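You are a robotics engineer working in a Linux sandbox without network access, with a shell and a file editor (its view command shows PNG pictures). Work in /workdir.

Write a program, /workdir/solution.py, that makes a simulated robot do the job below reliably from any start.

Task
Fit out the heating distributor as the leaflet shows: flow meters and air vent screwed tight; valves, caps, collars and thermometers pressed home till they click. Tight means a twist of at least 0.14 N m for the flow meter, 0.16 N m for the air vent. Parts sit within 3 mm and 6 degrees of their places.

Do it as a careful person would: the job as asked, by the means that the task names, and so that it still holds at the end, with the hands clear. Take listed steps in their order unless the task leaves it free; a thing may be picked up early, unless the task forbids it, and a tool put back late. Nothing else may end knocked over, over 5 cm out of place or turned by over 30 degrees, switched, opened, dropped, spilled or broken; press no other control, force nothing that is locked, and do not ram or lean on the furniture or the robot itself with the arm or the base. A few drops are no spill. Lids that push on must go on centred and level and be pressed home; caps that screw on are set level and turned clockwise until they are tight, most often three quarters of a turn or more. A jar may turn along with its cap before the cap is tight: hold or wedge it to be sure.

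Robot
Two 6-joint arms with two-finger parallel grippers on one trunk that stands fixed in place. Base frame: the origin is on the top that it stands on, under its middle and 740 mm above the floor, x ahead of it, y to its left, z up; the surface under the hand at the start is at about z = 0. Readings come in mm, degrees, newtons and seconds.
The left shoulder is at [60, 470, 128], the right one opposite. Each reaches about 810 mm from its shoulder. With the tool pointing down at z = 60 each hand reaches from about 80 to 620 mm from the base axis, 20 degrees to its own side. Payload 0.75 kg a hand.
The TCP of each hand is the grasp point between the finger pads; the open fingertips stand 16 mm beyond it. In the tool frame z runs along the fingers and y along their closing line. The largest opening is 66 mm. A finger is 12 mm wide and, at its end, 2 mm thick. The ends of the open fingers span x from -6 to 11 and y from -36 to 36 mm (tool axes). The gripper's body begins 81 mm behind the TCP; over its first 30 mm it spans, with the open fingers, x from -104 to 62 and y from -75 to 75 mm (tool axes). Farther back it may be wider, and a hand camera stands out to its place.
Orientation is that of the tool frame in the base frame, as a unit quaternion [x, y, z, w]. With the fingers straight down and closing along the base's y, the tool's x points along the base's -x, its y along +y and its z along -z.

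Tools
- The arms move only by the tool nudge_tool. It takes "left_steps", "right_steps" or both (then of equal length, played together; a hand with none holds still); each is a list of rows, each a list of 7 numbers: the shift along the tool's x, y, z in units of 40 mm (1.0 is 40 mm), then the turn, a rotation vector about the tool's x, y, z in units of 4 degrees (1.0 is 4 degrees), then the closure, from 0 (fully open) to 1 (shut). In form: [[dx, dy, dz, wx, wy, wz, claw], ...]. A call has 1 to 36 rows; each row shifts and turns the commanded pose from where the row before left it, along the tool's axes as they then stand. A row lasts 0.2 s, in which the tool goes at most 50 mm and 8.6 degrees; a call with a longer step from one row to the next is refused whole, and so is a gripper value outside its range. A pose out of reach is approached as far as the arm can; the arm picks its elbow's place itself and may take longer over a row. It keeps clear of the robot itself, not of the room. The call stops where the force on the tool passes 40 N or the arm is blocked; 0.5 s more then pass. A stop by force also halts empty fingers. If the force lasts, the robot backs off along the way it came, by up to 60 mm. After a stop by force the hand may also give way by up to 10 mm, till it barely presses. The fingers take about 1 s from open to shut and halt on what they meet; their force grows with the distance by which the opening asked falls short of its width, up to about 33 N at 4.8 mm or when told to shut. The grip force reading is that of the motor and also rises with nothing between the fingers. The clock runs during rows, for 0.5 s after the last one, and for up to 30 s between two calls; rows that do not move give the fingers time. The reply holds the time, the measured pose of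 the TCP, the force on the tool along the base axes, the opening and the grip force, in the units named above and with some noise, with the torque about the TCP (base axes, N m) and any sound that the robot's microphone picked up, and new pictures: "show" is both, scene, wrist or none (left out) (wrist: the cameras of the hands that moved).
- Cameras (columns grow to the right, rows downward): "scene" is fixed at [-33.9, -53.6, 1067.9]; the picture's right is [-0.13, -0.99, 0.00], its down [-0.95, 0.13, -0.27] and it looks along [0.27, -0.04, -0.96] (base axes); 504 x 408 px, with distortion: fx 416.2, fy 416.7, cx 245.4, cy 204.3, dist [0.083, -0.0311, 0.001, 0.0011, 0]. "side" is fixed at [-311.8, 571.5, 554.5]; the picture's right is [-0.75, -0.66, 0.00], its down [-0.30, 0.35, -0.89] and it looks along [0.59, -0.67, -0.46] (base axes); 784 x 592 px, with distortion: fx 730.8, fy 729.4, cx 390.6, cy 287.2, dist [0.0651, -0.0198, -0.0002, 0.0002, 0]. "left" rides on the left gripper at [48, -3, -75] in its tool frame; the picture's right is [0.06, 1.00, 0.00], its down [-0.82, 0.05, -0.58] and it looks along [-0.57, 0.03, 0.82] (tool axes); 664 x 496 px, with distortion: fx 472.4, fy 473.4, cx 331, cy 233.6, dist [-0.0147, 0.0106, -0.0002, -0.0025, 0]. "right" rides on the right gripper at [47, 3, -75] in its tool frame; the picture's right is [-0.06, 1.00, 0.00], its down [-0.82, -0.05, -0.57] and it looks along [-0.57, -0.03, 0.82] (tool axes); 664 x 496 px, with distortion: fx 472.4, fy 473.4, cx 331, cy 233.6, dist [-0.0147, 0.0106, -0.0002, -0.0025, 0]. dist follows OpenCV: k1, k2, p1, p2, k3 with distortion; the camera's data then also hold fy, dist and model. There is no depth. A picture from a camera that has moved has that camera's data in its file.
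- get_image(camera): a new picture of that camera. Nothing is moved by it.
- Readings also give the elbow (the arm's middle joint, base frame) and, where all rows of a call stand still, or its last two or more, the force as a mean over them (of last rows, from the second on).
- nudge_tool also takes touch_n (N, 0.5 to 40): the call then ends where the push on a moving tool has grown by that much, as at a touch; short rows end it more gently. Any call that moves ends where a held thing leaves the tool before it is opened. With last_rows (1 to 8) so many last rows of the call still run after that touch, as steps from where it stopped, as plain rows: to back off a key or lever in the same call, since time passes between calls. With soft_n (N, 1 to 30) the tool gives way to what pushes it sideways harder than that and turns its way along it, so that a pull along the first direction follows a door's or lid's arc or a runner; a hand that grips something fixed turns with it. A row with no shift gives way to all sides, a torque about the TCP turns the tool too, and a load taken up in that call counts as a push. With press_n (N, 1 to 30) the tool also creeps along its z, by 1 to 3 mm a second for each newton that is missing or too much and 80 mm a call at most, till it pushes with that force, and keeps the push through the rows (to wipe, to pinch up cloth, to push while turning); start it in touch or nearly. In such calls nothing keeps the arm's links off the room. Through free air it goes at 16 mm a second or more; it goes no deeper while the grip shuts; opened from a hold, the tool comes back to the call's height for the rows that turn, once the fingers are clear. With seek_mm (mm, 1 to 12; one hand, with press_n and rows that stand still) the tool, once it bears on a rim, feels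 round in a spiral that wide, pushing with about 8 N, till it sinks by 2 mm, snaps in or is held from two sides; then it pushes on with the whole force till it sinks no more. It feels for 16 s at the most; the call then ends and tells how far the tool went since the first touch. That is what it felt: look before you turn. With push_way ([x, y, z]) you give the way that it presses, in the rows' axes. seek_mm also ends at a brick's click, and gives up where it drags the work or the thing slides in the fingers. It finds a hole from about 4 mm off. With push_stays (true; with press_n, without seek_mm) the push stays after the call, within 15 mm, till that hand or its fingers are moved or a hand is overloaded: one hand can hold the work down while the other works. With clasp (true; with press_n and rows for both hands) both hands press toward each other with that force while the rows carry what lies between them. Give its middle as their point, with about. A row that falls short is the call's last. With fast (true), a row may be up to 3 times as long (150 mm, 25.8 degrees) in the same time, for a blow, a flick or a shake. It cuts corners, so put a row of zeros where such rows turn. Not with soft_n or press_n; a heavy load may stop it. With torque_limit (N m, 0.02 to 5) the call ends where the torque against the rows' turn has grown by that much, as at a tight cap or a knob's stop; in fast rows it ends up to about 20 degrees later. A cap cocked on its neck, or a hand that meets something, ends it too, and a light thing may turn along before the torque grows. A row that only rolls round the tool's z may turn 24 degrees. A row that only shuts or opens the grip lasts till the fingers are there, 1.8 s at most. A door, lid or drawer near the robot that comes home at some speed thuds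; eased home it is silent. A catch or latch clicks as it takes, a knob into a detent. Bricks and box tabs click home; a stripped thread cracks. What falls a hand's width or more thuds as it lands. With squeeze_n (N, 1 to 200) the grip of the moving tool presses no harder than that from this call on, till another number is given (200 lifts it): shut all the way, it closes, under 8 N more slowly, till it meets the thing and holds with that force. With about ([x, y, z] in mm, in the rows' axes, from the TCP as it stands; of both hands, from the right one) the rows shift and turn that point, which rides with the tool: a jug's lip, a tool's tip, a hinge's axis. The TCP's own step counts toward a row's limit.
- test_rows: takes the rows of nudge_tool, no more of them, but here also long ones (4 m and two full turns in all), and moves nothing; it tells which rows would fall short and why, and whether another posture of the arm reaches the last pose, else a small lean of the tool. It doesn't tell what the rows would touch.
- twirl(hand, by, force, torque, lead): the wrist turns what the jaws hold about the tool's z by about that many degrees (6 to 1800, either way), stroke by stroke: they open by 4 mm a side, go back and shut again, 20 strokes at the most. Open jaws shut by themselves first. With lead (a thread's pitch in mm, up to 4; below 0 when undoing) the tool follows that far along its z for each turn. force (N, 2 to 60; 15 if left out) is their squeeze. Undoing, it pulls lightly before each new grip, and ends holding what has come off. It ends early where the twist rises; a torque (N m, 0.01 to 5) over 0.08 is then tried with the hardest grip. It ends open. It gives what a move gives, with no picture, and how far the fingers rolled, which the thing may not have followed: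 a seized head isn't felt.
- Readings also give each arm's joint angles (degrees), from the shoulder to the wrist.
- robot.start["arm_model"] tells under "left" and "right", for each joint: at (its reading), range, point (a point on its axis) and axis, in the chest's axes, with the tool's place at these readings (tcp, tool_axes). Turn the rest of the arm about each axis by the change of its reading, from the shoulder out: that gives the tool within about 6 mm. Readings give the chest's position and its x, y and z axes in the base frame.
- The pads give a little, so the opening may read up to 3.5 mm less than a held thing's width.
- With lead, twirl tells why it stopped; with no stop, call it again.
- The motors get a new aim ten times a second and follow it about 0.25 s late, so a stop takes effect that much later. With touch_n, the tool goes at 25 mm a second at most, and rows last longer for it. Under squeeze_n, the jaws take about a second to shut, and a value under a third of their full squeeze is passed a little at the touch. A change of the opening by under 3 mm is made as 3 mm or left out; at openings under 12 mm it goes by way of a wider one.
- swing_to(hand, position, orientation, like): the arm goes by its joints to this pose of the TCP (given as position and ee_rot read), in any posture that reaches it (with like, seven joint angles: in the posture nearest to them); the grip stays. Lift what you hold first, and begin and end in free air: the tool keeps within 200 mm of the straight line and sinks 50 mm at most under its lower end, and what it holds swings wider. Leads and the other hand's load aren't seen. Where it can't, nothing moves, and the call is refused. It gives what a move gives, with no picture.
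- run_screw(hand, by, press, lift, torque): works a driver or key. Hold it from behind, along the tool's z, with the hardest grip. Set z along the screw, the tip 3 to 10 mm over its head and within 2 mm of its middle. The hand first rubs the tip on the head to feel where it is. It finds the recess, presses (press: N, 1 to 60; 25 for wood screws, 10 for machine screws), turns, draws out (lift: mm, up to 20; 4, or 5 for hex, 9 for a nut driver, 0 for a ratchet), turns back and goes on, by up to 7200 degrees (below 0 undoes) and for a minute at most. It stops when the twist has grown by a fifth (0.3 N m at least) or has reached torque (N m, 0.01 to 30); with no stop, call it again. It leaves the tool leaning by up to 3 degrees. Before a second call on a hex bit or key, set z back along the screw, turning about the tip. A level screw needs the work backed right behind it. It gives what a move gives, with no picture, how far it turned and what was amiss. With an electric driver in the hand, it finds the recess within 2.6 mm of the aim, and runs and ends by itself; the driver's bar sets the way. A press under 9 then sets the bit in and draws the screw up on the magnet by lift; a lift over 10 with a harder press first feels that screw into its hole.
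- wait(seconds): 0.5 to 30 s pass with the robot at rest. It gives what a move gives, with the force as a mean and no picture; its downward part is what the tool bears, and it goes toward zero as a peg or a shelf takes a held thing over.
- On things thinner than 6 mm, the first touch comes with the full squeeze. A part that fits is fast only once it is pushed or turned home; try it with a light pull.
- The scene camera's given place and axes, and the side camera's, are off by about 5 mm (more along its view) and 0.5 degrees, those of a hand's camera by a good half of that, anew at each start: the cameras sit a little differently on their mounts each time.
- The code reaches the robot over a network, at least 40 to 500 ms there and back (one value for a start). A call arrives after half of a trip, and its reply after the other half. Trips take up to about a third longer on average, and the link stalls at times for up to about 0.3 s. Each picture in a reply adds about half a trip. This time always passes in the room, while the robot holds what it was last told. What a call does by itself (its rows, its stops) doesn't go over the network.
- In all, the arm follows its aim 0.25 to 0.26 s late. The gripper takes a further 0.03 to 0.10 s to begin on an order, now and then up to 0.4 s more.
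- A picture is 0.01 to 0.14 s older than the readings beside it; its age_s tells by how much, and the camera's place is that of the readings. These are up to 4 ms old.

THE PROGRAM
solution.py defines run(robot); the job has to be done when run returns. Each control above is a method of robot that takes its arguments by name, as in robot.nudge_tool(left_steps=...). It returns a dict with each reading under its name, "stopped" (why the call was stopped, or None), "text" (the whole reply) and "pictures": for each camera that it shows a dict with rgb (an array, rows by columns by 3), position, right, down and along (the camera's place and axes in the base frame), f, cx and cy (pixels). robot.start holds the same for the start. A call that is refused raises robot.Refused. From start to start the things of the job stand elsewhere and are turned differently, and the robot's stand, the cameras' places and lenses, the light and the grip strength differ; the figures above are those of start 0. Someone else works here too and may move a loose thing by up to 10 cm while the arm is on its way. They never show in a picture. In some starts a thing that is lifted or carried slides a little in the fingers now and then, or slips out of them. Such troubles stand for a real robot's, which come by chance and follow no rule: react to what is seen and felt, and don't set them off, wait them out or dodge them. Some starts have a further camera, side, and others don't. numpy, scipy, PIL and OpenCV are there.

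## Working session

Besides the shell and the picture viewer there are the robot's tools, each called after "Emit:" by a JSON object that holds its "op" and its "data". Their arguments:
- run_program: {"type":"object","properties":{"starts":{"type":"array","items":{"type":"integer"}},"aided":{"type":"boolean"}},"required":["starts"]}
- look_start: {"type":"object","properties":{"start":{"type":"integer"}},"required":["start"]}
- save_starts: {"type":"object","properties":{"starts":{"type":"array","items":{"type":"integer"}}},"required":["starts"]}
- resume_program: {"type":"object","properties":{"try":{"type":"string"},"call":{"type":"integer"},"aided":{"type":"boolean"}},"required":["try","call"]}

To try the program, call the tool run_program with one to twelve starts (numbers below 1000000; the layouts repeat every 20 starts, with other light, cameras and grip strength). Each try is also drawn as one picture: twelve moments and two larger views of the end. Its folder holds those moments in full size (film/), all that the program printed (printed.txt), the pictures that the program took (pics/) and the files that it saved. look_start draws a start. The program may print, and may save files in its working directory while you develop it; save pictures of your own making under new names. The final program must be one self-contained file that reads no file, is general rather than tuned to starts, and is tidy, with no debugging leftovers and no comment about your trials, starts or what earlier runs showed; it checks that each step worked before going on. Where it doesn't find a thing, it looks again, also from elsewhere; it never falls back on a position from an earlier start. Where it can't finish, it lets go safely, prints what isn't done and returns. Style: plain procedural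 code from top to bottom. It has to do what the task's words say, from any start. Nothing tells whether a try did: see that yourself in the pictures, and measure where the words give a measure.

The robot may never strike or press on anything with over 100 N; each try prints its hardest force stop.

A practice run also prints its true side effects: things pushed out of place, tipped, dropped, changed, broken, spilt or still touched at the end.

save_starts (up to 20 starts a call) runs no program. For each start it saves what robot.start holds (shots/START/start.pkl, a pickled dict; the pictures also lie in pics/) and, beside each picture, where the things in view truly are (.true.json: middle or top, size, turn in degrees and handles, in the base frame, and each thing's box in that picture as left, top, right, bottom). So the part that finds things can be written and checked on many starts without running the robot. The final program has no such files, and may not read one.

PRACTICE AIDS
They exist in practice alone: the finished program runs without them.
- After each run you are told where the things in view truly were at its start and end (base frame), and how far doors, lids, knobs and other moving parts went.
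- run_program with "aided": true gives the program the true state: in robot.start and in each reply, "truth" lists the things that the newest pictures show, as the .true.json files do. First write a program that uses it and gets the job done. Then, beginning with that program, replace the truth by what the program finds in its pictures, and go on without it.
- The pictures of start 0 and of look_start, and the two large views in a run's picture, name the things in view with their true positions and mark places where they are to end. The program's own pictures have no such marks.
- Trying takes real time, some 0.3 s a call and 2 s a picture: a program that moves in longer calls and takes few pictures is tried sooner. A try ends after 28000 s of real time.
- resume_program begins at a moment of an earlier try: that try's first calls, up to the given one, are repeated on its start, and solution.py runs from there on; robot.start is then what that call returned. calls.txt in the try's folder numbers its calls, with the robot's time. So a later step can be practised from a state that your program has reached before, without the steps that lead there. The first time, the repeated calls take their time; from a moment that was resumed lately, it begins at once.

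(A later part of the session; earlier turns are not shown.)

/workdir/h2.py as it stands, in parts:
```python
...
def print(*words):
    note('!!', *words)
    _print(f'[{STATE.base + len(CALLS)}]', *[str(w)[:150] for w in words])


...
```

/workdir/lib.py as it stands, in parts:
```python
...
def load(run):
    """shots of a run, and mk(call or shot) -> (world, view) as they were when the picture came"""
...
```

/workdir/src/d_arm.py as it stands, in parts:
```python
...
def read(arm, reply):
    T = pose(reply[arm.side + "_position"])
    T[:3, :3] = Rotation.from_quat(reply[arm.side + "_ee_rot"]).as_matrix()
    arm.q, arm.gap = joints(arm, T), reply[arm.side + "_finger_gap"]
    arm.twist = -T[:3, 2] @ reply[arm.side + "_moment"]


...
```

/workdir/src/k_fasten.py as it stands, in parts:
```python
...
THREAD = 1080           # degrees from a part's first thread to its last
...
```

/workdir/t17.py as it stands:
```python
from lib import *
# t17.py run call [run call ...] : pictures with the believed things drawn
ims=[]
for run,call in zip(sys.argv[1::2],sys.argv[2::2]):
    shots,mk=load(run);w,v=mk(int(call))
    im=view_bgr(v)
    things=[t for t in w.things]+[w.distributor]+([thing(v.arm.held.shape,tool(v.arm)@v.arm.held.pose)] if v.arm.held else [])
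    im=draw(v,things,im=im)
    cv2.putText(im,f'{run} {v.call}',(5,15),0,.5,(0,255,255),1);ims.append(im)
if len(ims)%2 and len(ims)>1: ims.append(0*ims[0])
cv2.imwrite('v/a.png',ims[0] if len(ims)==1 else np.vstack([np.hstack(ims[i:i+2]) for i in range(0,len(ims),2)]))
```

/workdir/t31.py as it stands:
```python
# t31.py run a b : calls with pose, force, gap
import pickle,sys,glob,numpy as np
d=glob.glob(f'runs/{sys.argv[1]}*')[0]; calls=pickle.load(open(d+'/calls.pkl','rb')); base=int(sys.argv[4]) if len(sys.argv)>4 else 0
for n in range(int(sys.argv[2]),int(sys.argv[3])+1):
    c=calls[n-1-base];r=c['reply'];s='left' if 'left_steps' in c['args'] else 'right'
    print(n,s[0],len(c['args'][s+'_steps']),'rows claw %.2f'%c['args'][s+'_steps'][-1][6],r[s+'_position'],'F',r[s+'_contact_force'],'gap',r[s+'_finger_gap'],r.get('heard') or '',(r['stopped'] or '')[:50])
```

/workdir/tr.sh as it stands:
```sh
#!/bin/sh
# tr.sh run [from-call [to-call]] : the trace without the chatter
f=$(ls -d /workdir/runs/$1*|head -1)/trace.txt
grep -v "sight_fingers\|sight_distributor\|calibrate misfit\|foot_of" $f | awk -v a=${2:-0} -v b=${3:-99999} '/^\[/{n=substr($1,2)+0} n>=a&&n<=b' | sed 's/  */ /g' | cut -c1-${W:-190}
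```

Emit:
{"op": "run_program", "data": {"starts": [40,41,42,43,44,45,46,47,48,49,50,51], "aided": true}}

```text
start 40: the program ran to its end; ended at 2037 s after 607 calls; force stops 1, the hardest at 41 N; side effects: none; picture: runs/025_start40/film.png
truly, at the start (base frame, mm): heating distributor middle [290.0, -45.0, 47.0], turned -90.0 degrees; valve insert middle [338.0, 341.0, 21.0], turned -90.0 degrees; valve cap middle [268.0, 341.0, 18.0], turned -90.0 degrees; flow meter middle [329.0, -246.0, 19.0], turned -121.0 degrees; locking collar middle [247.0, -262.0, 10.0], turned 167.0 degrees; valve insert middle [324.0, 228.0, 16.0], turned 68.0 degrees; valve cap middle [296.0, 277.0, 18.0], turned 148.0 degrees; flow meter middle [311.0, -340.0, 16.0], turned -42.0 degrees; locking collar middle [260.0, -365.0, 10.0], turned -90.0 degrees; valve insert middle [240.0, 289.0, 16.0], turned 19.0 degrees; valve cap middle [240.0, 176.0, 18.0], turned 161.0 degrees; flow meter middle [330.0, -443.0, 37.0], turned -90.0 degrees; locking collar middle [260.0, -443.0, 10.0], turned -90.0 degrees; air vent middle [400.0, -443.0, 37.0], turned -90.0 degrees; red thermometer middle [400.0, -287.0, 23.0], turned -90.0 degrees; blue thermometer middle [407.0, 263.0, 23.0], turned -90.0 degrees
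truly, at the end (base frame, mm): heating distributor middle [288.0, -48.0, 47.0], turned -91.0 degrees; valve insert middle [248.0, -53.0, 89.0], turned -105.0 degrees; valve cap middle [248.0, -53.0, 99.0], turned -159.0 degrees; flow meter middle [329.0, 1.0, 105.0], turned -132.0 degrees; locking collar middle [326.0, -111.0, 96.0], turned 130.0 degrees; valve insert middle [249.0, 3.0, 89.0], turned 56.0 degrees; valve cap middle [249.0, 3.0, 99.0], turned 88.0 degrees; flow meter middle [326.0, -111.0, 105.0], turned -36.0 degrees; locking collar middle [328.0, -55.0, 96.0], turned -18.0 degrees; valve insert middle [246.0, -109.0, 89.0], turned 88.0 degrees; valve cap middle [246.0, -109.0, 99.0], turned 105.0 degrees; flow meter middle [328.0, -55.0, 105.0], turned -62.0 degrees; locking collar middle [329.0, 1.0, 96.0], turned -152.0 degrees; air vent middle [325.0, -167.0, 105.0], turned 77.0 degrees; red thermometer middle [331.0, 57.0, 91.0], turned -82.0 degrees; blue thermometer middle [251.0, 59.0, 91.0], turned -87.0 degrees
[111] Setback: no free way back
[607] The distributor is fitted out.
calls 607 sim 2037 wall 4086 cpu 498

start 41: the program ran to its end; ended at 2161 s after 608 calls; force stops 1, the hardest at 40 N; side effects: none; picture: runs/025_start41/film.png
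truly, at the start (base frame, mm): heating distributor middle [309.0, 40.0, 47.0], turned -89.0 degrees; valve insert middle [331.0, 434.0, 21.0], turned -89.0 degrees; valve cap middle [261.0, 433.0, 18.0], turned -89.0 degrees; flow meter middle [313.0, -173.0, 16.0], turned -64.0 degrees; locking collar middle [255.0, -155.0, 10.0], turned -76.0 degrees; valve insert middle [359.0, 309.0, 16.0], turned 6.0 degrees; valve cap middle [281.0, 329.0, 18.0], turned -69.0 degrees; flow meter middle [364.0, -269.0, 16.0], turned -115.0 degrees; locking collar middle [245.0, -250.0, 10.0], turned -41.0 degrees; valve insert middle [339.0, 247.0, 16.0], turned 158.0 degrees; valve cap middle [274.0, 270.0, 18.0], turned 96.0 degrees; flow meter middle [330.0, -343.0, 37.0], turned -90.0 degrees; locking collar middle [260.0, -343.0, 10.0], turned -90.0 degrees; air vent middle [400.0, -343.0, 37.0], turned -90.0 degrees; red thermometer middle [400.0, -187.0, 23.0], turned -90.0 degrees; blue thermometer middle [403.0, 358.0, 23.0], turned -89.0 degrees
truly, at the end (base frame, mm): heating distributor middle [309.0, 43.0, 47.0], turned -88.0 degrees; valve insert middle [271.0, -21.0, 89.0], turned 171.0 degrees; valve cap middle [271.0, -21.0, 99.0], turned -45.0 degrees; flow meter middle [349.0, 38.0, 105.0], turned -19.0 degrees; locking collar middle [351.0, -18.0, 96.0], turned -102.0 degrees; valve insert middle [267.0, 91.0, 89.0], turned -140.0 degrees; valve cap middle [267.0, 91.0, 99.0], turned -67.0 degrees; flow meter middle [351.0, -18.0, 105.0], turned -75.0 degrees; locking collar middle [349.0, 38.0, 96.0], turned 43.0 degrees; valve insert middle [269.0, 35.0, 89.0], turned 178.0 degrees; valve cap middle [269.0, 35.0, 99.0], turned 46.0 degrees; flow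 meter middle [347.0, 94.0, 105.0], turned 3.0 degrees; locking collar middle [347.0, 94.0, 96.0], turned -98.0 degrees; air vent middle [352.0, -74.0, 105.0], turned 1.0 degrees; red thermometer middle [345.0, 150.0, 91.0], turned -8.0 degrees; blue thermometer middle [265.0, 147.0, 91.0], turned -86.0 degrees
[37] Setback: no free way
[608] The distributor is fitted out.
calls 608 sim 2161 wall 4261 cpu 515

start 42: the program ran to its end; ended at 1851 s after 595 calls; force stops 0; side effects: none; picture: runs/025_start42/film.png
truly, at the start (base frame, mm): heating distributor middle [316.0, 10.0, 47.0], turned -91.0 degrees; valve insert middle [330.0, 393.0, 21.0], turned -90.0 degrees; valve cap middle [260.0, 393.0, 18.0], turned -90.0 degrees; flow meter middle [351.0, -204.0, 19.0], turned -87.0 degrees; locking collar middle [281.0, -233.0, 10.0], turned -16.0 degrees; valve insert middle [307.0, 342.0, 16.0], turned -118.0 degrees; valve cap middle [240.0, 306.0, 18.0], turned 70.0 degrees; flow meter middle [351.0, -296.0, 16.0], turned -26.0 degrees; locking collar middle [260.0, -315.0, 10.0], turned -90.0 degrees; valve insert middle [324.0, 285.0, 16.0], turned 88.0 degrees; valve cap middle [282.0, 209.0, 18.0], turned -141.0 degrees; flow meter middle [330.0, -393.0, 37.0], turned -90.0 degrees; locking collar middle [260.0, -393.0, 10.0], turned -90.0 degrees; air vent middle [400.0, -393.0, 37.0], turned -90.0 degrees; red thermometer middle [400.0, -237.0, 23.0], turned -90.0 degrees; blue thermometer middle [400.0, 315.0, 23.0], turned -90.0 degrees
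truly, at the end (base frame, mm): heating distributor middle [317.0, 10.0, 47.0], turned -91.0 degrees; valve insert middle [277.0, 5.0, 89.0], turned -123.0 degrees; valve cap middle [276.0, -51.0, 99.0], turned 136.0 degrees; flow meter middle [356.0, -52.0, 105.0], turned -104.0 degrees; locking collar middle [356.0, -52.0, 96.0], turned -48.0 degrees; valve insert middle [276.0, -51.0, 89.0], turned 133.0 degrees; valve cap middle [277.0, 5.0, 99.0], turned 5.0 degrees; flow meter middle [357.0, 4.0, 105.0], turned 178.0 degrees; locking collar middle [357.0, 4.0, 96.0], turned -29.0 degrees; valve insert middle [278.0, 61.0, 89.0], turned 66.0 degrees; valve cap middle [278.0, 61.0, 99.0], turned -125.0 degrees; flow meter middle [358.0, 60.0, 105.0], turned -85.0 degrees; locking collar middle [358.0, 60.0, 96.0], turned 50.0 degrees; air vent middle [356.0, -108.0, 105.0], turned -22.0 degrees; red thermometer middle [358.0, 116.0, 91.0], turned -80.0 degrees; blue thermometer middle [278.0, 117.0, 91.0], turned -92.0 degrees
[595] The distributor is fitted out.
calls 595 sim 1851 wall 3759 cpu 413

start 43: the program ran to its end; ended at 1952 s after 586 calls; force stops 2, the hardest at 40 N; side effects: none; picture: runs/025_start43/film.png
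truly, at the start (base frame, mm): heating distributor middle [301.0, -5.0, 47.0], turned -88.0 degrees; valve insert middle [335.0, 394.0, 21.0], turned -93.0 degrees; valve cap middle [265.0, 398.0, 18.0], turned -93.0 degrees; flow meter middle [234.0, -238.0, 16.0], turned 29.0 degrees; locking collar middle [281.0, -219.0, 10.0], turned -166.0 degrees; valve insert middle [368.0, 263.0, 15.0], turned 35.0 degrees; valve cap middle [261.0, 320.0, 18.0], turned -93.0 degrees; flow meter middle [352.0, -342.0, 16.0], turned 49.0 degrees; locking collar middle [255.0, -344.0, 10.0], turned 84.0 degrees; valve insert middle [319.0, 350.0, 15.0], turned 41.0 degrees; valve cap middle [252.0, 264.0, 18.0], turned 5.0 degrees; flow meter middle [330.0, -393.0, 37.0], turned -90.0 degrees; locking collar middle [260.0, -393.0, 10.0], turned -90.0 degrees; air vent middle [400.0, -393.0, 37.0], turned -90.0 degrees; red thermometer middle [400.0, -237.0, 23.0], turned -90.0 degrees; blue thermometer middle [401.0, 313.0, 23.0], turned -93.0 degrees
truly, at the end (base frame, mm): heating distributor middle [303.0, -5.0, 47.0], turned -88.0 degrees; valve insert middle [263.0, -13.0, 89.0], turned -175.0 degrees; valve cap middle [265.0, -69.0, 99.0], turned -66.0 degrees; flow meter middle [345.0, -66.0, 105.0], turned -139.0 degrees; locking collar middle [345.0, -66.0, 96.0], turned 157.0 degrees; valve insert middle [261.0, 43.0, 89.0], turned 50.0 degrees; valve cap middle [263.0, -13.0, 99.0], turned -163.0 degrees; flow meter middle [343.0, -10.0, 105.0], turned -175.0 degrees; locking collar middle [343.0, -10.0, 96.0], turned 70.0 degrees; valve insert middle [265.0, -69.0, 89.0], turned 164.0 degrees; valve cap middle [261.0, 43.0, 99.0], turned 11.0 degrees;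 flow meter middle [341.0, 46.0, 105.0], turned -81.0 degrees; locking collar middle [341.0, 46.0, 96.0], turned 50.0 degrees; air vent middle [346.0, -122.0, 105.0], turned 0.0 degrees; red thermometer middle [340.0, 102.0, 91.0], turned -93.0 degrees; blue thermometer middle [260.0, 100.0, 91.0], turned -87.0 degrees
[586] The distributor is fitted out.
calls 586 sim 1952 wall 3966 cpu 464

start 44: the program ran to its end; ended at 2013 s after 583 calls; force stops 0; side effects: none; picture: runs/025_start44/film.png
truly, at the start (base frame, mm): heating distributor middle [298.0, 0.0, 47.0], turned -84.0 degrees; valve insert middle [327.0, 393.0, 21.0], turned -87.0 degrees; valve cap middle [257.0, 389.0, 18.0], turned -87.0 degrees; flow meter middle [330.0, -237.0, 37.0], turned -90.0 degrees; locking collar middle [276.0, -264.0, 10.0], turned -167.0 degrees; valve insert middle [355.0, 372.0, 16.0], turned -74.0 degrees; valve cap middle [289.0, 328.0, 18.0], turned -118.0 degrees; flow meter middle [367.0, -308.0, 16.0], turned -54.0 degrees; locking collar middle [245.0, -329.0, 10.0], turned -132.0 degrees; valve insert middle [309.0, 258.0, 15.0], turned 141.0 degrees; valve cap middle [266.0, 234.0, 18.0], turned -87.0 degrees; flow meter middle [330.0, -393.0, 37.0], turned -90.0 degrees; locking collar middle [260.0, -393.0, 10.0], turned -90.0 degrees; air vent middle [400.0, -393.0, 37.0], turned -90.0 degrees; red thermometer middle [400.0, -237.0, 23.0], turned -90.0 degrees; blue thermometer middle [402.0, 319.0, 23.0], turned -87.0 degrees
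truly, at the end (base frame, mm): heating distributor middle [299.0, -1.0, 47.0], turned -85.0 degrees; valve insert middle [260.0, -11.0, 89.0], turned -172.0 degrees; valve cap middle [265.0, -66.0, 99.0], turned 147.0 degrees; flow meter middle [340.0, -3.0, 105.0], turned -106.0 degrees; locking collar middle [340.0, -3.0, 96.0], turned -112.0 degrees; valve insert middle [265.0, -66.0, 89.0], turned -84.0 degrees; valve cap middle [260.0, -11.0, 99.0], turned -112.0 degrees; flow meter middle [345.0, -59.0, 105.0], turned -165.0 degrees; locking collar middle [335.0, 52.0, 96.0], turned -18.0 degrees; valve cap middle [255.0, 45.0, 99.0], turned -72.0 degrees; flow meter middle [335.0, 52.0, 105.0], turned -76.0 degrees; locking collar middle [345.0, -59.0, 96.0], turned 145.0 degrees; air vent middle [350.0, -115.0, 105.0], turned -14.0 degrees; red thermometer middle [330.0, 108.0, 91.0], turned -87.0 degrees; blue thermometer middle [250.0, 101.0, 92.0], turned -80.0 degrees; plant bay light switch middle [460.0, -555.0, 344.0], turned to 18.0 degrees (shut 0.0, open 18.0)
truly, parts that move: plant bay light switch turns from 0 (shut) to 18 (open) degrees: 18 at the start, 18 to 18 on the way, 18 at the end
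[391] Setback: the fingers did not get the valve insert
[583] The distributor is fitted out.
calls 583 sim 2013 wall 4055 cpu 476

start 45: the program ran to its end; ended at 1965 s after 651 calls; force stops 1, the hardest at 40 N; side effects: none; picture: runs/025_start45/film.png
truly, at the start (base frame, mm): heating distributor middle [320.0, 0.0, 47.0], turned -90.0 degrees; valve insert middle [330.0, 393.0, 21.0], turned -90.0 degrees; valve cap middle [260.0, 393.0, 18.0], turned -90.0 degrees; flow meter middle [330.0, -237.0, 37.0], turned -90.0 degrees; locking collar middle [272.0, -203.0, 10.0], turned -112.0 degrees; valve insert middle [363.0, 203.0, 15.0], turned 71.0 degrees; valve cap middle [242.0, 287.0, 18.0], turned -77.0 degrees; flow meter middle [373.0, -300.0, 16.0], turned 16.0 degrees; locking collar middle [266.0, -300.0, 10.0], turned -24.0 degrees; valve insert middle [364.0, 253.0, 15.0], turned 163.0 degrees; valve cap middle [279.0, 221.0, 18.0], turned -172.0 degrees; flow meter middle [330.0, -393.0, 37.0], turned -90.0 degrees; locking collar middle [260.0, -393.0, 10.0], turned -90.0 degrees; air vent middle [400.0, -393.0, 37.0], turned -90.0 degrees; red thermometer middle [400.0, -237.0, 23.0], turned -90.0 degrees; blue thermometer middle [400.0, 315.0, 23.0], turned -90.0 degrees
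truly, at the end (base frame, mm): heating distributor middle [322.0, 1.0, 47.0], turned -89.0 degrees; valve insert middle [284.0, -62.0, 89.0], turned -171.0 degrees; valve cap middle [284.0, -62.0, 99.0], turned 145.0 degrees; flow meter middle [363.0, -4.0, 105.0], turned -90.0 degrees; locking collar middle [364.0, -60.0, 96.0], turned -151.0 degrees; valve insert middle [283.0, -6.0, 89.0], turned 149.0 degrees; valve cap middle [283.0, -6.0, 99.0], turned -60.0 degrees; flow meter middle [364.0, -60.0, 105.0], turned -25.0 degrees; locking collar middle [363.0, -4.0, 96.0], turned 37.0 degrees; valve insert middle [281.0, 50.0, 89.0], turned 81.0 degrees; valve cap middle [281.0, 50.0, 99.0], turned 157.0 degrees; flow meter middle [361.0, 52.0, 105.0], turned -64.0 degrees; locking collar middle [361.0, 52.0, 96.0], turned 51.0 degrees; air vent middle [365.0, -116.0, 105.0], turned -22.0 degrees; red thermometer middle [360.0, 108.0, 92.0], turned -80.0 degrees; blue thermometer middle [280.0, 106.0, 91.0], turned -79.0 degrees
[433] Setback: the fingers did not get the valve insert
[651] The distributor is fitted out.
calls 651 sim 1965 wall 4001 cpu 464

start 46: the program ran to its end; ended at 2248 s after 625 calls; force stops 0; side effects: none; picture: runs/025_start46/film.png
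truly, at the start (base frame, mm): heating distributor middle [293.0, -49.0, 47.0], turned -89.0 degrees; valve insert middle [330.0, 335.0, 21.0], turned -89.0 degrees; valve cap middle [260.0, 333.0, 18.0], turned -89.0 degrees; flow meter middle [335.0, -324.0, 16.0], turned -58.0 degrees; locking collar middle [250.0, -265.0, 10.0], turned -13.0 degrees; valve insert middle [349.0, 280.0, 16.0], turned -23.0 degrees; valve cap middle [232.0, 255.0, 18.0], turned -92.0 degrees; flow meter middle [327.0, -367.0, 37.0], turned -90.0 degrees; locking collar middle [243.0, -336.0, 10.0], turned -115.0 degrees; valve insert middle [333.0, 148.0, 16.0], turned -171.0 degrees; valve cap middle [253.0, 200.0, 18.0], turned 142.0 degrees; flow meter middle [328.0, -445.0, 37.0], turned -90.0 degrees; locking collar middle [258.0, -445.0, 10.0], turned -90.0 degrees; air vent middle [398.0, -445.0, 37.0], turned -90.0 degrees; red thermometer middle [397.0, -289.0, 23.0], turned -90.0 degrees; blue thermometer middle [402.0, 258.0, 23.0], turned -89.0 degrees
truly, at the end (base frame, mm): heating distributor middle [295.0, -49.0, 47.0], turned -88.0 degrees; valve insert middle [257.0, -112.0, 89.0], turned 30.0 degrees; valve cap middle [257.0, -112.0, 99.0], turned -178.0 degrees; flow meter middle [335.0, -53.0, 105.0], turned -166.0 degrees; locking collar middle [335.0, -53.0, 96.0], turned -48.0 degrees; valve insert middle [253.0, 0.0, 89.0], turned 36.0 degrees; valve cap middle [255.0, -56.0, 99.0], turned -148.0 degrees; flow meter middle [337.0, -109.0, 105.0], turned -91.0 degrees; locking collar middle [337.0, -109.0, 96.0], turned -70.0 degrees; valve cap middle [253.0, 0.0, 99.0], turned 168.0 degrees; flow meter middle [333.0, 2.0, 105.0], turned 13.0 degrees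; locking collar middle [333.0, 2.0, 96.0], turned 48.0 degrees; air vent middle [339.0, -165.0, 105.0], turned 70.0 degrees; red thermometer middle [331.0, 58.0, 91.0], turned -81.0 degrees; blue thermometer middle [251.0, 56.0, 92.0], turned -150.0 degrees; plant bay light switch middle [460.0, -605.0, 344.0], turned to 18.0 degrees (shut 0.0, open 18.0)
truly, parts that move: plant bay light switch turns from 0 (shut) to 18 (open) degrees: 18 at the start, 18 to 18 on the way, 18 at the end
[362] Setback: the fingers did not get the valve insert
[376] Setback: the arm was stopped: stopped in row 4 (left hand): the held thing left the tool; the commanded pose is now the measured one
[391] Setback: the arm was stopped: stopped in row 13 (left hand): the held thing left the tool; the commanded pose is now the measured one
[406] Setback: no free way
[625] The distributor is fitted out.
calls 625 sim 2248 wall 4583 cpu 633

start 47: the program ran to its end; ended at 2009 s after 633 calls; force stops 0; side effects: none; picture: runs/025_start47/film.png
truly, at the start (base frame, mm): heating distributor middle [320.0, 0.0, 47.0], turned -90.0 degrees; valve insert middle [330.0, 393.0, 21.0], turned -90.0 degrees; valve cap middle [260.0, 393.0, 18.0], turned -90.0 degrees; flow meter middle [315.0, -219.0, 16.0], turned -55.0 degrees; locking collar middle [238.0, -245.0, 10.0], turned -78.0 degrees; valve insert middle [291.0, 211.0, 16.0], turned 125.0 degrees; valve cap middle [258.0, 288.0, 18.0], turned 22.0 degrees; flow meter middle [271.0, -322.0, 16.0], turned -123.0 degrees; locking collar middle [375.0, -342.0, 10.0], turned -174.0 degrees; valve insert middle [358.0, 208.0, 16.0], turned 5.0 degrees; flow meter middle [330.0, -393.0, 37.0], turned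 -90.0 degrees; locking collar middle [260.0, -393.0, 10.0], turned -90.0 degrees; air vent middle [400.0, -393.0, 37.0], turned -90.0 degrees; red thermometer middle [400.0, -237.0, 23.0], turned -90.0 degrees; blue thermometer middle [400.0, 315.0, 23.0], turned -90.0 degrees; valve tray middle [330.0, 315.0, 13.0], turned -90.0 degrees
truly, at the end (base frame, mm): heating distributor middle [321.0, -3.0, 47.0], turned -91.0 degrees; valve insert middle [281.0, -8.0, 89.0], turned -169.0 degrees; valve cap middle [280.0, -64.0, 99.0], turned 151.0 degrees; flow meter middle [360.0, -65.0, 105.0], turned -5.0 degrees; locking collar middle [361.0, -9.0, 96.0], turned -19.0 degrees; valve insert middle [280.0, -64.0, 89.0], turned 91.0 degrees; valve cap middle [281.0, -8.0, 99.0], turned -47.0 degrees; flow meter middle [361.0, 47.0, 105.0], turned -154.0 degrees; locking collar middle [360.0, -65.0, 96.0], turned 172.0 degrees; valve insert middle [281.0, 48.0, 89.0], turned 70.0 degrees; valve cap middle [281.0, 48.0, 99.0], turned 153.0 degrees; flow meter middle [361.0, -9.0, 105.0], turned -78.0 degrees; locking collar middle [361.0, 47.0, 96.0], turned 49.0 degrees; air vent middle [359.0, -121.0, 105.0], turned -17.0 degrees; red thermometer middle [362.0, 103.0, 91.0], turned 5.0 degrees; blue thermometer middle [282.0, 104.0, 91.0], turned 122.0 degrees
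truly, parts that move: plant bay light switch turns from 0 (shut) to 18 (open) degrees: 18 at the start, 18 to 18 on the way, 18 at the end
[434] Setback: the fingers did not get the valve insert
[633] The distributor is fitted out.
calls 633 sim 2009 wall 4001 cpu 483

start 48: the program ran to its end; ended at 2216 s after 617 calls; force stops 1, the hardest at 44 N; side effects: none; picture: runs/025_start48/film.png
truly, at the start (base frame, mm): heating distributor middle [300.0, -2.0, 47.0], turned -84.0 degrees; valve insert middle [329.0, 405.0, 21.0], turned -91.0 degrees; valve cap middle [259.0, 406.0, 18.0], turned -91.0 degrees; flow meter middle [303.0, -214.0, 16.0], turned -83.0 degrees; locking collar middle [282.0, -245.0, 10.0], turned 90.0 degrees; valve insert middle [370.0, 233.0, 15.0], turned 92.0 degrees; valve cap middle [250.0, 300.0, 18.0], turned 10.0 degrees; flow meter middle [330.0, -264.0, 16.0], turned -63.0 degrees; locking collar middle [260.0, -315.0, 10.0], turned -90.0 degrees; valve insert middle [354.0, 258.0, 15.0], turned -35.0 degrees; valve cap middle [256.0, 250.0, 18.0], turned -91.0 degrees; flow meter middle [330.0, -393.0, 37.0], turned -90.0 degrees; locking collar middle [260.0, -393.0, 10.0], turned -90.0 degrees; air vent middle [400.0, -393.0, 37.0], turned -90.0 degrees; red thermometer middle [400.0, -237.0, 23.0], turned -90.0 degrees; blue thermometer middle [398.0, 326.0, 23.0], turned -91.0 degrees
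truly, at the end (base frame, mm): heating distributor middle [299.0, -7.0, 47.0], turned -86.0 degrees; valve insert middle [260.0, -16.0, 89.0], turned -113.0 degrees; valve cap middle [264.0, -72.0, 99.0], turned -55.0 degrees; flow meter middle [344.0, -66.0, 105.0], turned 0.0 degrees; locking collar middle [339.0, -10.0, 96.0], turned 32.0 degrees; valve insert middle [264.0, -72.0, 89.0], turned 44.0 degrees; valve cap middle [260.0, -16.0, 99.0], turned 22.0 degrees; flow meter middle [339.0, -10.0, 105.0], turned -164.0 degrees; locking collar middle [344.0, -66.0, 96.0], turned -32.0 degrees; valve insert middle [255.0, 40.0, 89.0], turned 101.0 degrees; valve cap middle [255.0, 40.0, 99.0], turned -87.0 degrees; flow meter middle [335.0, 46.0, 105.0], turned -79.0 degrees; locking collar middle [335.0, 46.0, 96.0], turned 46.0 degrees; air vent middle [348.0, -121.0, 105.0], turned -28.0 degrees; red thermometer middle [331.0, 102.0, 91.0], turned -76.0 degrees; blue thermometer middle [251.0, 96.0, 91.0], turned -93.0 degrees
[396] Setback: the arm was stopped: stopped in row 5 (left hand): the force on the tool passed its limit at 44 N (the readings are from after the stop); the commande
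[617] The distributor is fitted out.
calls 617 sim 2216 wall 4455 cpu 568

start 49: the program ran to its end; ended at 2051 s after 644 calls; force stops 0; side effects: none; picture: runs/025_start49/film.png
truly, at the start (base frame, mm): heating distributor middle [320.0, 0.0, 47.0], turned -90.0 degrees; valve insert middle [327.0, 395.0, 21.0], turned -92.0 degrees; valve cap middle [257.0, 397.0, 18.0], turned -92.0 degrees; flow meter middle [314.0, -197.0, 19.0], turned -120.0 degrees; locking collar middle [297.0, -258.0, 10.0], turned 47.0 degrees; valve insert middle [239.0, 306.0, 16.0], turned 1.0 degrees; valve cap middle [280.0, 350.0, 18.0], turned 174.0 degrees; flow meter middle [271.0, -343.0, 16.0], turned 52.0 degrees; locking collar middle [230.0, -291.0, 10.0], turned -149.0 degrees; valve insert middle [354.0, 236.0, 16.0], turned -57.0 degrees; valve cap middle [278.0, 256.0, 18.0], turned 43.0 degrees; flow meter middle [330.0, -393.0, 37.0], turned -90.0 degrees; locking collar middle [260.0, -393.0, 10.0], turned -90.0 degrees; air vent middle [400.0, -393.0, 37.0], turned -90.0 degrees; red thermometer middle [400.0, -237.0, 23.0], turned -90.0 degrees; blue thermometer middle [395.0, 315.0, 23.0], turned -92.0 degrees
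truly, at the end (base frame, mm): heating distributor middle [318.0, -4.0, 47.0], turned -92.0 degrees; valve insert middle [276.0, -65.0, 89.0], turned -105.0 degrees; valve cap middle [276.0, -65.0, 99.0], turned -69.0 degrees; flow meter middle [358.0, -11.0, 105.0], turned 179.0 degrees; locking collar middle [356.0, -67.0, 96.0], turned 107.0 degrees; valve insert middle [280.0, 47.0, 89.0], turned 69.0 degrees; valve cap middle [278.0, -9.0, 99.0], turned 172.0 degrees; flow meter middle [356.0, -67.0, 105.0], turned 168.0 degrees; locking collar middle [358.0, -11.0, 96.0], turned -90.0 degrees; valve cap middle [280.0, 47.0, 99.0], turned -2.0 degrees; flow meter middle [360.0, 45.0, 105.0], turned -85.0 degrees; locking collar middle [360.0, 45.0, 96.0], turned 121.0 degrees; air vent middle [355.0, -123.0, 105.0], turned -22.0 degrees; red thermometer middle [361.0, 100.0, 91.0], turned -85.0 degrees; blue thermometer middle [281.0, 103.0, 91.0], turned -89.0 degrees; plant bay light switch middle [460.0, -555.0, 344.0], turned to 18.0 degrees (shut 0.0, open 18.0)
truly, parts that move: plant bay light switch turns from 0 (shut) to 18 (open) degrees: 18 at the start, 18 to 18 on the way, 18 at the end
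[644] The distributor is fitted out.
calls 644 sim 2051 wall 4035 cpu 432

start 50: the program ran to its end; ended at 2194 s after 609 calls; force stops 0; side effects: none; picture: runs/025_start50/film.png
truly, at the start (base frame, mm): heating distributor middle [292.0, -2.0, 47.0], turned -87.0 degrees; valve insert middle [330.0, 393.0, 21.0], turned -90.0 degrees; valve cap middle [260.0, 393.0, 18.0], turned -90.0 degrees; flow meter middle [330.0, -237.0, 37.0], turned -90.0 degrees; locking collar middle [235.0, -213.0, 10.0], turned -155.0 degrees; valve insert middle [362.0, 278.0, 16.0], turned -58.0 degrees; valve cap middle [234.0, 316.0, 18.0], turned -126.0 degrees; flow meter middle [314.0, -332.0, 16.0], turned 8.0 degrees; valve insert middle [367.0, 227.0, 16.0], turned 72.0 degrees; valve cap middle [234.0, 216.0, 18.0], turned 125.0 degrees; flow meter middle [330.0, -393.0, 37.0], turned -90.0 degrees; locking collar middle [260.0, -393.0, 10.0], turned -90.0 degrees; air vent middle [400.0, -393.0, 37.0], turned -90.0 degrees; red thermometer middle [400.0, -237.0, 23.0], turned -90.0 degrees; blue thermometer middle [400.0, 315.0, 23.0], turned -90.0 degrees; valve tray middle [330.0, 315.0, 13.0], turned -90.0 degrees
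truly, at the end (base frame, mm): heating distributor middle [292.0, -1.0, 47.0], turned -85.0 degrees; valve insert middle [253.0, -11.0, 89.0], turned -169.0 degrees; valve cap middle [257.0, -66.0, 99.0], turned 157.0 degrees; flow meter middle [333.0, -4.0, 105.0], turned -88.0 degrees; locking collar middle [328.0, 52.0, 96.0], turned -163.0 degrees; valve insert middle [248.0, 45.0, 89.0], turned -149.0 degrees; valve cap middle [253.0, -11.0, 99.0], turned -119.0 degrees; flow meter middle [337.0, -60.0, 105.0], turned -164.0 degrees; locking collar middle [337.0, -60.0, 96.0], turned 174.0 degrees; valve insert middle [257.0, -66.0, 89.0], turned 137.0 degrees; valve cap middle [248.0, 45.0, 99.0], turned 87.0 degrees; flow meter middle [328.0, 52.0, 105.0], turned -62.0 degrees; locking collar middle [333.0, -4.0, 96.0], turned 11.0 degrees; air vent middle [341.0, -116.0, 105.0], turned 42.0 degrees; red thermometer middle [324.0, 107.0, 91.0], turned -3.0 degrees; blue thermometer middle [244.0, 101.0, 91.0], turned 122.0 degrees
truly, parts that move: plant bay light switch turns from 0 (shut) to 18 (open) degrees: 18 at the start, 18 to 18 on the way, 18 at the end
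[322] Setback: the collar is not where it was
[609] The distributor is fitted out.
calls 609 sim 2194 wall 4342 cpu 528

start 51: the program ran to its end; ended at 1792 s after 617 calls; force stops 0; side effects: none; picture: runs/025_start51/film.png
truly, at the start (base frame, mm): heating distributor middle [320.0, 0.0, 47.0], turned -90.0 degrees; valve insert middle [331.0, 398.0, 21.0], turned -85.0 degrees; valve cap middle [261.0, 392.0, 18.0], turned -85.0 degrees; flow meter middle [330.0, -237.0, 37.0], turned -90.0 degrees; locking collar middle [243.0, -220.0, 10.0], turned -134.0 degrees; valve insert middle [338.0, 321.0, 21.0], turned -85.0 degrees; valve cap middle [291.0, 303.0, 18.0], turned 40.0 degrees; flow meter middle [281.0, -310.0, 16.0], turned 123.0 degrees; locking collar middle [233.0, -311.0, 10.0], turned 118.0 degrees; valve insert middle [345.0, 243.0, 21.0], turned -85.0 degrees; valve cap middle [274.0, 206.0, 18.0], turned -10.0 degrees; flow meter middle [330.0, -393.0, 37.0], turned -90.0 degrees; locking collar middle [260.0, -393.0, 10.0], turned -90.0 degrees; air vent middle [400.0, -393.0, 37.0], turned -90.0 degrees; red thermometer middle [400.0, -237.0, 23.0], turned -90.0 degrees; blue thermometer middle [407.0, 327.0, 23.0], turned -85.0 degrees
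truly, at the end (base frame, mm): heating distributor middle [323.0, 2.0, 47.0], turned -88.0 degrees; valve insert middle [286.0, -62.0, 89.0], turned -93.0 degrees; valve cap middle [286.0, -62.0, 99.0], turned -65.0 degrees; flow meter middle [364.0, -3.0, 105.0], turned -109.0 degrees; locking collar middle [364.0, -3.0, 96.0], turned 144.0 degrees; valve insert middle [284.0, -6.0, 89.0], turned -93.0 degrees; valve cap middle [284.0, -6.0, 99.0], turned -30.0 degrees; flow meter middle [366.0, -59.0, 105.0], turned -166.0 degrees; locking collar middle [366.0, -59.0, 96.0], turned 168.0 degrees; valve insert middle [282.0, 50.0, 89.0], turned -95.0 degrees; valve cap middle [282.0, 50.0, 99.0], turned -39.0 degrees; flow meter middle [362.0, 53.0, 105.0], turned -60.0 degrees; locking collar middle [362.0, 53.0, 96.0], turned 52.0 degrees; air vent middle [368.0, -115.0, 105.0], turned -12.0 degrees; red thermometer middle [360.0, 109.0, 91.0], turned -75.0 degrees; blue thermometer middle [280.0, 107.0, 91.0], turned 125.0 degrees
[617] The distributor is fitted out.
calls 617 sim 1792 wall 3598 cpu 363
```

```bash
cd /workdir
W=200 ./tr.sh 025_start48 384 400 | grep -v 'nest\|^ ' | head -40; for s in 44:391 45:433 46:362 47:434; do n=${s#*:}; echo "== $s"; W=170 ./tr.sh 025_start${s%:*} $((n-4)) $((n+9)) | grep 'choose\|refit\|^ valve' | head -6; python3 t31.py 025_start${s%:*} $((n-1)) $n | cut -c1-170; done
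```

```text
[386 1389s] take gap 22.4 held [14.6 0.0 9.5 179.3 74.3]
[386 1389s] plan_laying [300.1 355.9 16.0 -145.4 81.0]
[388 1400s] refit valve insert [300.4 355.2 63.7 -143.8 81.2] q 0.57 c 0.51 true valve i [299.0, 356.0, 62.0] 80
[388 1400s] sight_held True [13.5 -0.5 5.8 177.3 74.3]
[389 1404s] relax from [285.9 347.4 12.7] F [3.4, -1.0, 9.4]
[392 1408s] ## mark 392 valve insert
[392 1408s] choose valve insert [300.1 355.9 16.0 -145.4 81.0] cost 1.9 left {'lean': 45, 'spin': 0, 'station': None, 'lift': 0, 'width': np.float64(22.9), 'gap': np.float64(36.9)} -> (-56, 310)
[393 1414s] choose valve insert [298.5 357.8 16.0 -147.2 81.1] cost 2.0 left {'lean': 45, 'spin': 0, 'station': None, 'lift': 0, 'width': np.float64(22.9), 'gap': np.float64(36.9)} -> (-56, 310)
[394 1436s] refit valve insert [298.2 358.8 16.9 -146.8 80.6] q 0.58 c 0.53 true valve i [297.0, 359.0, 16.0] 81
[396 1440s] * None stopped in row 5 (left hand): the force on the tool passed its limit at 44 N (the readings are from after the stop); the commanded
[396 1440s] take raised Setback('the arm was stopped: stopped in row 5 (left hand): the force on the tool passed its limit a
[396 1440s] advance raised Setback('the arm was stopped: stopped in row 5 (left hand): the force on the tool passed its limit a
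[396 1440s] !! Setback: the arm was stopped: stopped in row 5 (left hand): the force on the tool passed its limit at 44 N (the readings are from after the stop); the commanded pose is now the measured
[396 1440s] relax from [295.3 346.2 26.4] F [0.6, 3.5, -0.8]
== 44:391
[387 1334s] choose valve insert [307.0 258.9 14.6 13.5 79.4] cost 2.1 left {'lean': 75, 'spin': 0, 'station': 7, 'lift': 0, 'width': np.float64(17.7), 'gap': np.float64(3
[388 1349s] refit valve insert [306.2 259.3 15.1 12.8 80.5] q 0.64 c 0.76 true valve i [309.0, 258.0, 15.0] 81
 valve insert [307.0 259.5 15.1 15.8 79.2] q0.61 c0.75
 valve insert n [324.0 394.4 22.9 -164.7 1.3] q0.58 c0.68
[399 1409s] choose valve insert [307.0 259.5 15.1 15.8 79.2] cost 7.2 left {'lean': -55, 'spin': 168, 'station': None, 'lift': 0, 'width': np.float64(22.9), 'gap': np.flo
[400 1426s] choose valve insert [306.9 259.4 14.9 16.0 79.3] cost 7.3 left {'lean': -55, 'spin': 168, 'station': None, 'lift': 0, 'width': np.float64(22.9), 'gap': np.flo
390 l 5 rows claw 0.52 [303.9, 257.2, 19.5] F [3.1, -0.6, 10.0] gap 32.0  
391 l 1 rows claw 1.00 [303.6, 256.7, 19.5] F [1.5, -0.4, 7.2] gap 19.9  
== 45:433
[429 1249s] choose valve insert [356.0 204.4 13.4 -57.8 81.6] cost 2.5 left {'lean': 75, 'spin': 0, 'station': 7, 'lift': 0, 'width': np.float64(17.7), 'gap': np.float64(
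[430 1262s] refit valve insert [355.8 204.6 13.6 -57.7 81.0] q 0.56 c 0.78 true valve i [363.0, 203.0, 15.0] 81
 valve insert n [321.9 393.8 22.6 -157.0 1.4] q0.51 c0.77
 valve insert [355.6 203.5 14.1 -58.5 81.8] q0.52 c0.74
[441 1319s] choose valve insert [355.6 203.5 14.1 -58.5 81.8] cost 2.9 left {'lean': -90, 'spin': 180, 'station': 7, 'lift': 0, 'width': np.float64(17.7), 'gap': np.float
[442 1334s] choose valve insert [355.3 204.3 13.6 -58.0 81.7] cost 3.2 left {'lean': -90, 'spin': 180, 'station': 7, 'lift': 0, 'width': np.float64(17.7), 'gap': np.float
432 l 5 rows claw 0.52 [357.5, 200.3, 22.7] F [2.3, -1.6, 6.2] gap 31.5  
433 l 1 rows claw 1.00 [356.6, 200.9, 20.5] F [1.6, -3.1, 7.9] gap 19.2  
== 46:362
[358 1237s] choose valve insert [336.0 152.9 14.8 13.4 79.4] cost 6.2 left {'lean': 75, 'spin': 0, 'station': 7, 'lift': 0, 'width': np.float64(17.7), 'gap': np.float64(2
[359 1249s] refit valve insert [335.1 153.4 15.8 12.9 81.0] q 0.63 c 0.80 true valve i [332.0, 152.0, 16.0] 81
 valve insert [335.2 154.5 15.3 16.7 78.7] q0.60 c0.71
 valve insert n [331.3 336.0 22.7 -167.6 1.2] q0.60 c0.87
[370 1311s] choose valve insert [335.2 154.5 15.3 16.7 78.7] cost 6.5 left {'lean': -75, 'spin': 180, 'station': 7, 'lift': 0, 'width': np.float64(17.7), 'gap': np.float6
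[371 1327s] choose valve insert [334.9 154.5 15.3 14.7 79.4] cost 5.4 left {'lean': -75, 'spin': 180, 'station': 7, 'lift': 0, 'width': np.float64(17.7), 'gap': np.float6
361 l 5 rows claw 0.63 [329.2, 152.1, 19.5] F [3.1, -2.5, 4.3] gap 25.0  
362 l 1 rows claw 1.00 [328.6, 152.2, 18.1] F [0.2, 2.2, 5.2] gap 19.2  
== 47:434
[430 1338s] choose valve insert [294.2 207.8 15.1 -57.4 81.4] cost 2.0 left {'lean': 75, 'spin': 0, 'station': 7, 'lift': 0, 'width': np.float64(17.7), 'gap': np.float64(
[431 1350s] refit valve insert [294.3 208.1 15.3 -57.2 80.6] q 0.65 c 0.87 true valve i [289.0, 210.0, 15.0] 81
 valve insert [298.8 210.5 15.1 -50.9 81.9] q0.66 c0.79
 valve insert n [336.6 390.8 22.1 -167.7 1.2] q0.59 c0.69
[442 1406s] choose valve insert [298.8 210.5 15.1 -50.9 81.9] cost 2.7 left {'lean': -90, 'spin': 168, 'station': None, 'lift': 0, 'width': np.float64(22.9), 'gap': np.fl
[443 1420s] choose valve insert [298.5 210.8 15.4 -50.2 81.2] cost 2.5 left {'lean': -90, 'spin': 168, 'station': None, 'lift': 0, 'width': np.float64(22.9), 'gap': np.fl
433 l 5 rows claw 0.52 [290.8, 220.2, 21.1] F [2.1, -1.7, 8.2] gap 31.7  
434 l 1 rows claw 1.00 [292.1, 221.0, 21.1] F [-0.6, 3.3, 7.3] gap 20.3  
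```

```bash
cd /workdir; cat > t39.py <<'E'
import pickle,sys,glob,re,collections,numpy as np
out=collections.defaultdict(list)
for d in sorted(glob.glob('runs/02[0-9]*')):
    try: calls=pickle.load(open(d+'/calls.pkl','rb'));lines=open(d+'/trace.txt').read().split('\n')
    except Exception: continue
    base=0
    if calls[0]['reply']['time_s']>60: continue
    plans=[(int(l[1:].split()[0]),l) for l in lines if ' choose ' in l and 'station' in l]
    for n,c in enumerate(calls,1):
        if c['args'].get('squeeze_n')==12:
            side='left' if 'left_steps' in c['args'] else 'right'
            l=[p for k,p in plans if k<=n][-1]
            key=(l.split('choose ')[1][:5],re.search(r"station': (\w+)",l)[1])
            out[key].append(f"{c['reply'][side+'_finger_gap']}>{calls[n]['reply'][side+'_finger_gap']}({re.search(r'lean.: (-?\d+)',l)[1]})")
for k,v in out.items(): print(k,' '.join(v))
E
python3 t39.py; python3 t31.py 025_start48 393 399 | cut -c1-170; python3 t17.py 025_start48 394
```

```text
393 l 24 rows claw 0.00 [255.9, 377.8, 117.2] F [12.2, -5.2, 2.9] gap 66.1  
394 l 26 rows claw 0.00 [254.5, 333.7, 68.7] F [-1.1, -2.4, 7.2] gap 66.1  
395 l 5 rows claw 0.44 [274.3, 346.1, 41.5] F [0.9, -3.9, 13.4] gap 37.1  
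396 l 5 rows claw 0.44 [287.3, 347.7, 39.0] F [0.6, 3.5, -0.8] gap 36.8  stopped in row 5 (left hand): the force on the too
397 l 2 rows claw 0.44 [287.2, 347.6, 39.1] F [0.9, 3.0, -0.8] gap 36.8  
398 l 1 rows claw 0.44 [287.2, 347.5, 39.1] F [0.5, 1.6, -1.6] gap 37.1  
399 l 12 rows claw 0.44 [285.1, 347.5, 106.8] F [0.8, 0.0, -10.7] gap 37.1  Traceback (most recent call last):
  File "/workdir/t39.py", line 7, in <module>
    if calls[0]['reply']['time_s']>60: continue
       ~~~~~^^^
IndexError: list index out of range
```

```bash
cd /workdir; sed -i "s/if calls\[0\]/if not calls or calls[0]/" t39.py; python3 t39.py; python3 - <<'E'
import pickle,numpy as np
calls=pickle.load(open('/workdir/runs/025_start48/calls.pkl','rb'))
for n in (393,394,395,396,397):
    c=calls[n-1];r=c['reply']; print(n,r['left_joint angles'],np.degrees(c['aims'][0]).round(1),r['left_moment'],r['left_position'],(r.get('stopped') or '')[:400])
    print('   ',[(t['name'][:9],t['centre'],t.get('tilt')) for t in r.get('truth') or [] if 'centre' in t and t['centre'][1]>200])
E
```

```text
('flow ', '37') 14.4>14.4(105) 14.4>14.1(-105) 13.9>13.9(-105) 14.3>13.8(-105) 13.9>13.9(-105) 14.1>14.1(105) 14.1>14.1(105) 14.4>14.1(-90) 14.0>14.0(-105) 14.1>14.1(-90) 14.0>14.0(-105) 14.3>14.3(105) 14.1>14.1(-105) 14.2>14.2(90) 13.9>13.9(-75) 14.0>14.0(105) 14.2>14.2(-90) 14.0>14.0(-105)
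('flow ', '55') 14.3>13.9(-105) 14.0>14.0(105) 14.2>13.9(-105) 14.0>14.0(105)
('valve', '7') 17.0>17.0(-105) 17.1>17.1(90) 17.1>17.1(90) 19.1>18.8(75) 21.0>21.0(90) 19.9>19.9(75) 19.2>19.2(75) 17.1>17.1(-90) 19.2>19.2(75) 17.3>0.0(-75) 20.3>20.3(75)
('flow ', '46') 14.2>14.2(105) 14.0>14.0(105) 14.2>14.2(105) 14.0>14.0(-105) 14.3>14.0(90) 14.0>14.0(105)
393 [24.8, -22.2, 0.0, 134.0, 0.5, 69.3, 1.6] [-24.7 -11.9 123.1  -0.6  68.9  -1.3] [0.19, 0.34, -0.01] [255.9, 377.8, 117.2] 
    [('valve ins', [329.0, 405.0, 21.0], 0), ('valve cap', [259.0, 406.0, 18.0], 0), ('valve ins', [297.0, 359.0, 16.0], 81), ('valve cap', [250.0, 300.0, 18.0], 0), ('valve ins', [356.0, 259.0, 16.0], 81), ('valve cap', [256.0, 250.0, 18.0], 0), ('blue ther', [398.0, 326.0, 23.0], 0)]
394 [64.2, -9.9, 0.0, 142.6, -41.3, 61.7, -55.4] [-64.2   1.6 131.8  41.6  61.5  55.1] [0.27, 0.06, 0.3] [254.5, 333.7, 68.7] 
    [('valve ins', [329.0, 405.0, 21.0], 0), ('valve cap', [252.0, 358.0, 18.0], 0), ('valve ins', [297.0, 359.0, 16.0], 81), ('valve cap', [250.0, 300.0, 18.0], 0), ('valve ins', [356.0, 259.0, 16.0], 81), ('valve cap', [256.0, 250.0, 18.0], 0), ('blue ther', [398.0, 326.0, 23.0], 0)]
395 [58.6, -4.9, 0.0, 145.0, -47.2, 54.0, -52.5] [-58.3   6.4 134.3  46.9  53.5  52.2] [0.49, 0.13, 0.07] [274.3, 346.1, 41.5] 
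    [('valve ins', [329.0, 405.0, 21.0], 0), ('valve cap', [248.0, 357.0, 18.0], 1), ('valve ins', [297.0, 359.0, 16.0], 81), ('valve cap', [250.0, 300.0, 18.0], 0), ('valve ins', [356.0, 259.0, 16.0], 81), ('valve cap', [256.0, 250.0, 18.0], 0), ('blue ther', [398.0, 326.0, 23.0], 0)]
396 [56.5, -4.1, 0.0, 145.5, -51.6, 51.3, -51.6] [-55.4   9.7 135.3  51.   49.3  49.5] [-0.26, 0.06, -0.25] [287.3, 347.7, 39.0] stopped in row 5 (left hand): the force on the tool passed its limit at 44 N (the readings are from after the stop); the commanded pose is now the measured one
    [('valve ins', [329.0, 405.0, 21.0], 0), ('valve cap', [256.0, 359.0, 24.0], 29), ('valve ins', [296.0, 361.0, 15.0], 81), ('valve cap', [250.0, 300.0, 18.0], 0), ('valve ins', [356.0, 259.0, 16.0], 81), ('valve cap', [256.0, 250.0, 18.0], 0), ('blue ther', [398.0, 326.0, 23.0], 0)]
397 [56.5, -4.1, 0.0, 145.5, -51.6, 51.3, -51.6] [-56.5   6.5 134.1  51.6  51.3  51.7] [-0.26, 0.05, -0.29] [287.2, 347.6, 39.1] 
    [('valve ins', [329.0, 405.0, 21.0], 0), ('valve cap', [256.0, 359.0, 24.0], 29), ('valve ins', [296.0, 361.0, 15.0], 81), ('valve cap', [250.0, 300.0, 18.0], 0), ('valve ins', [356.0, 259.0, 16.0], 81), ('valve cap', [256.0, 250.0, 18.0], 0), ('blue ther', [398.0, 326.0, 23.0], 0)]
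```

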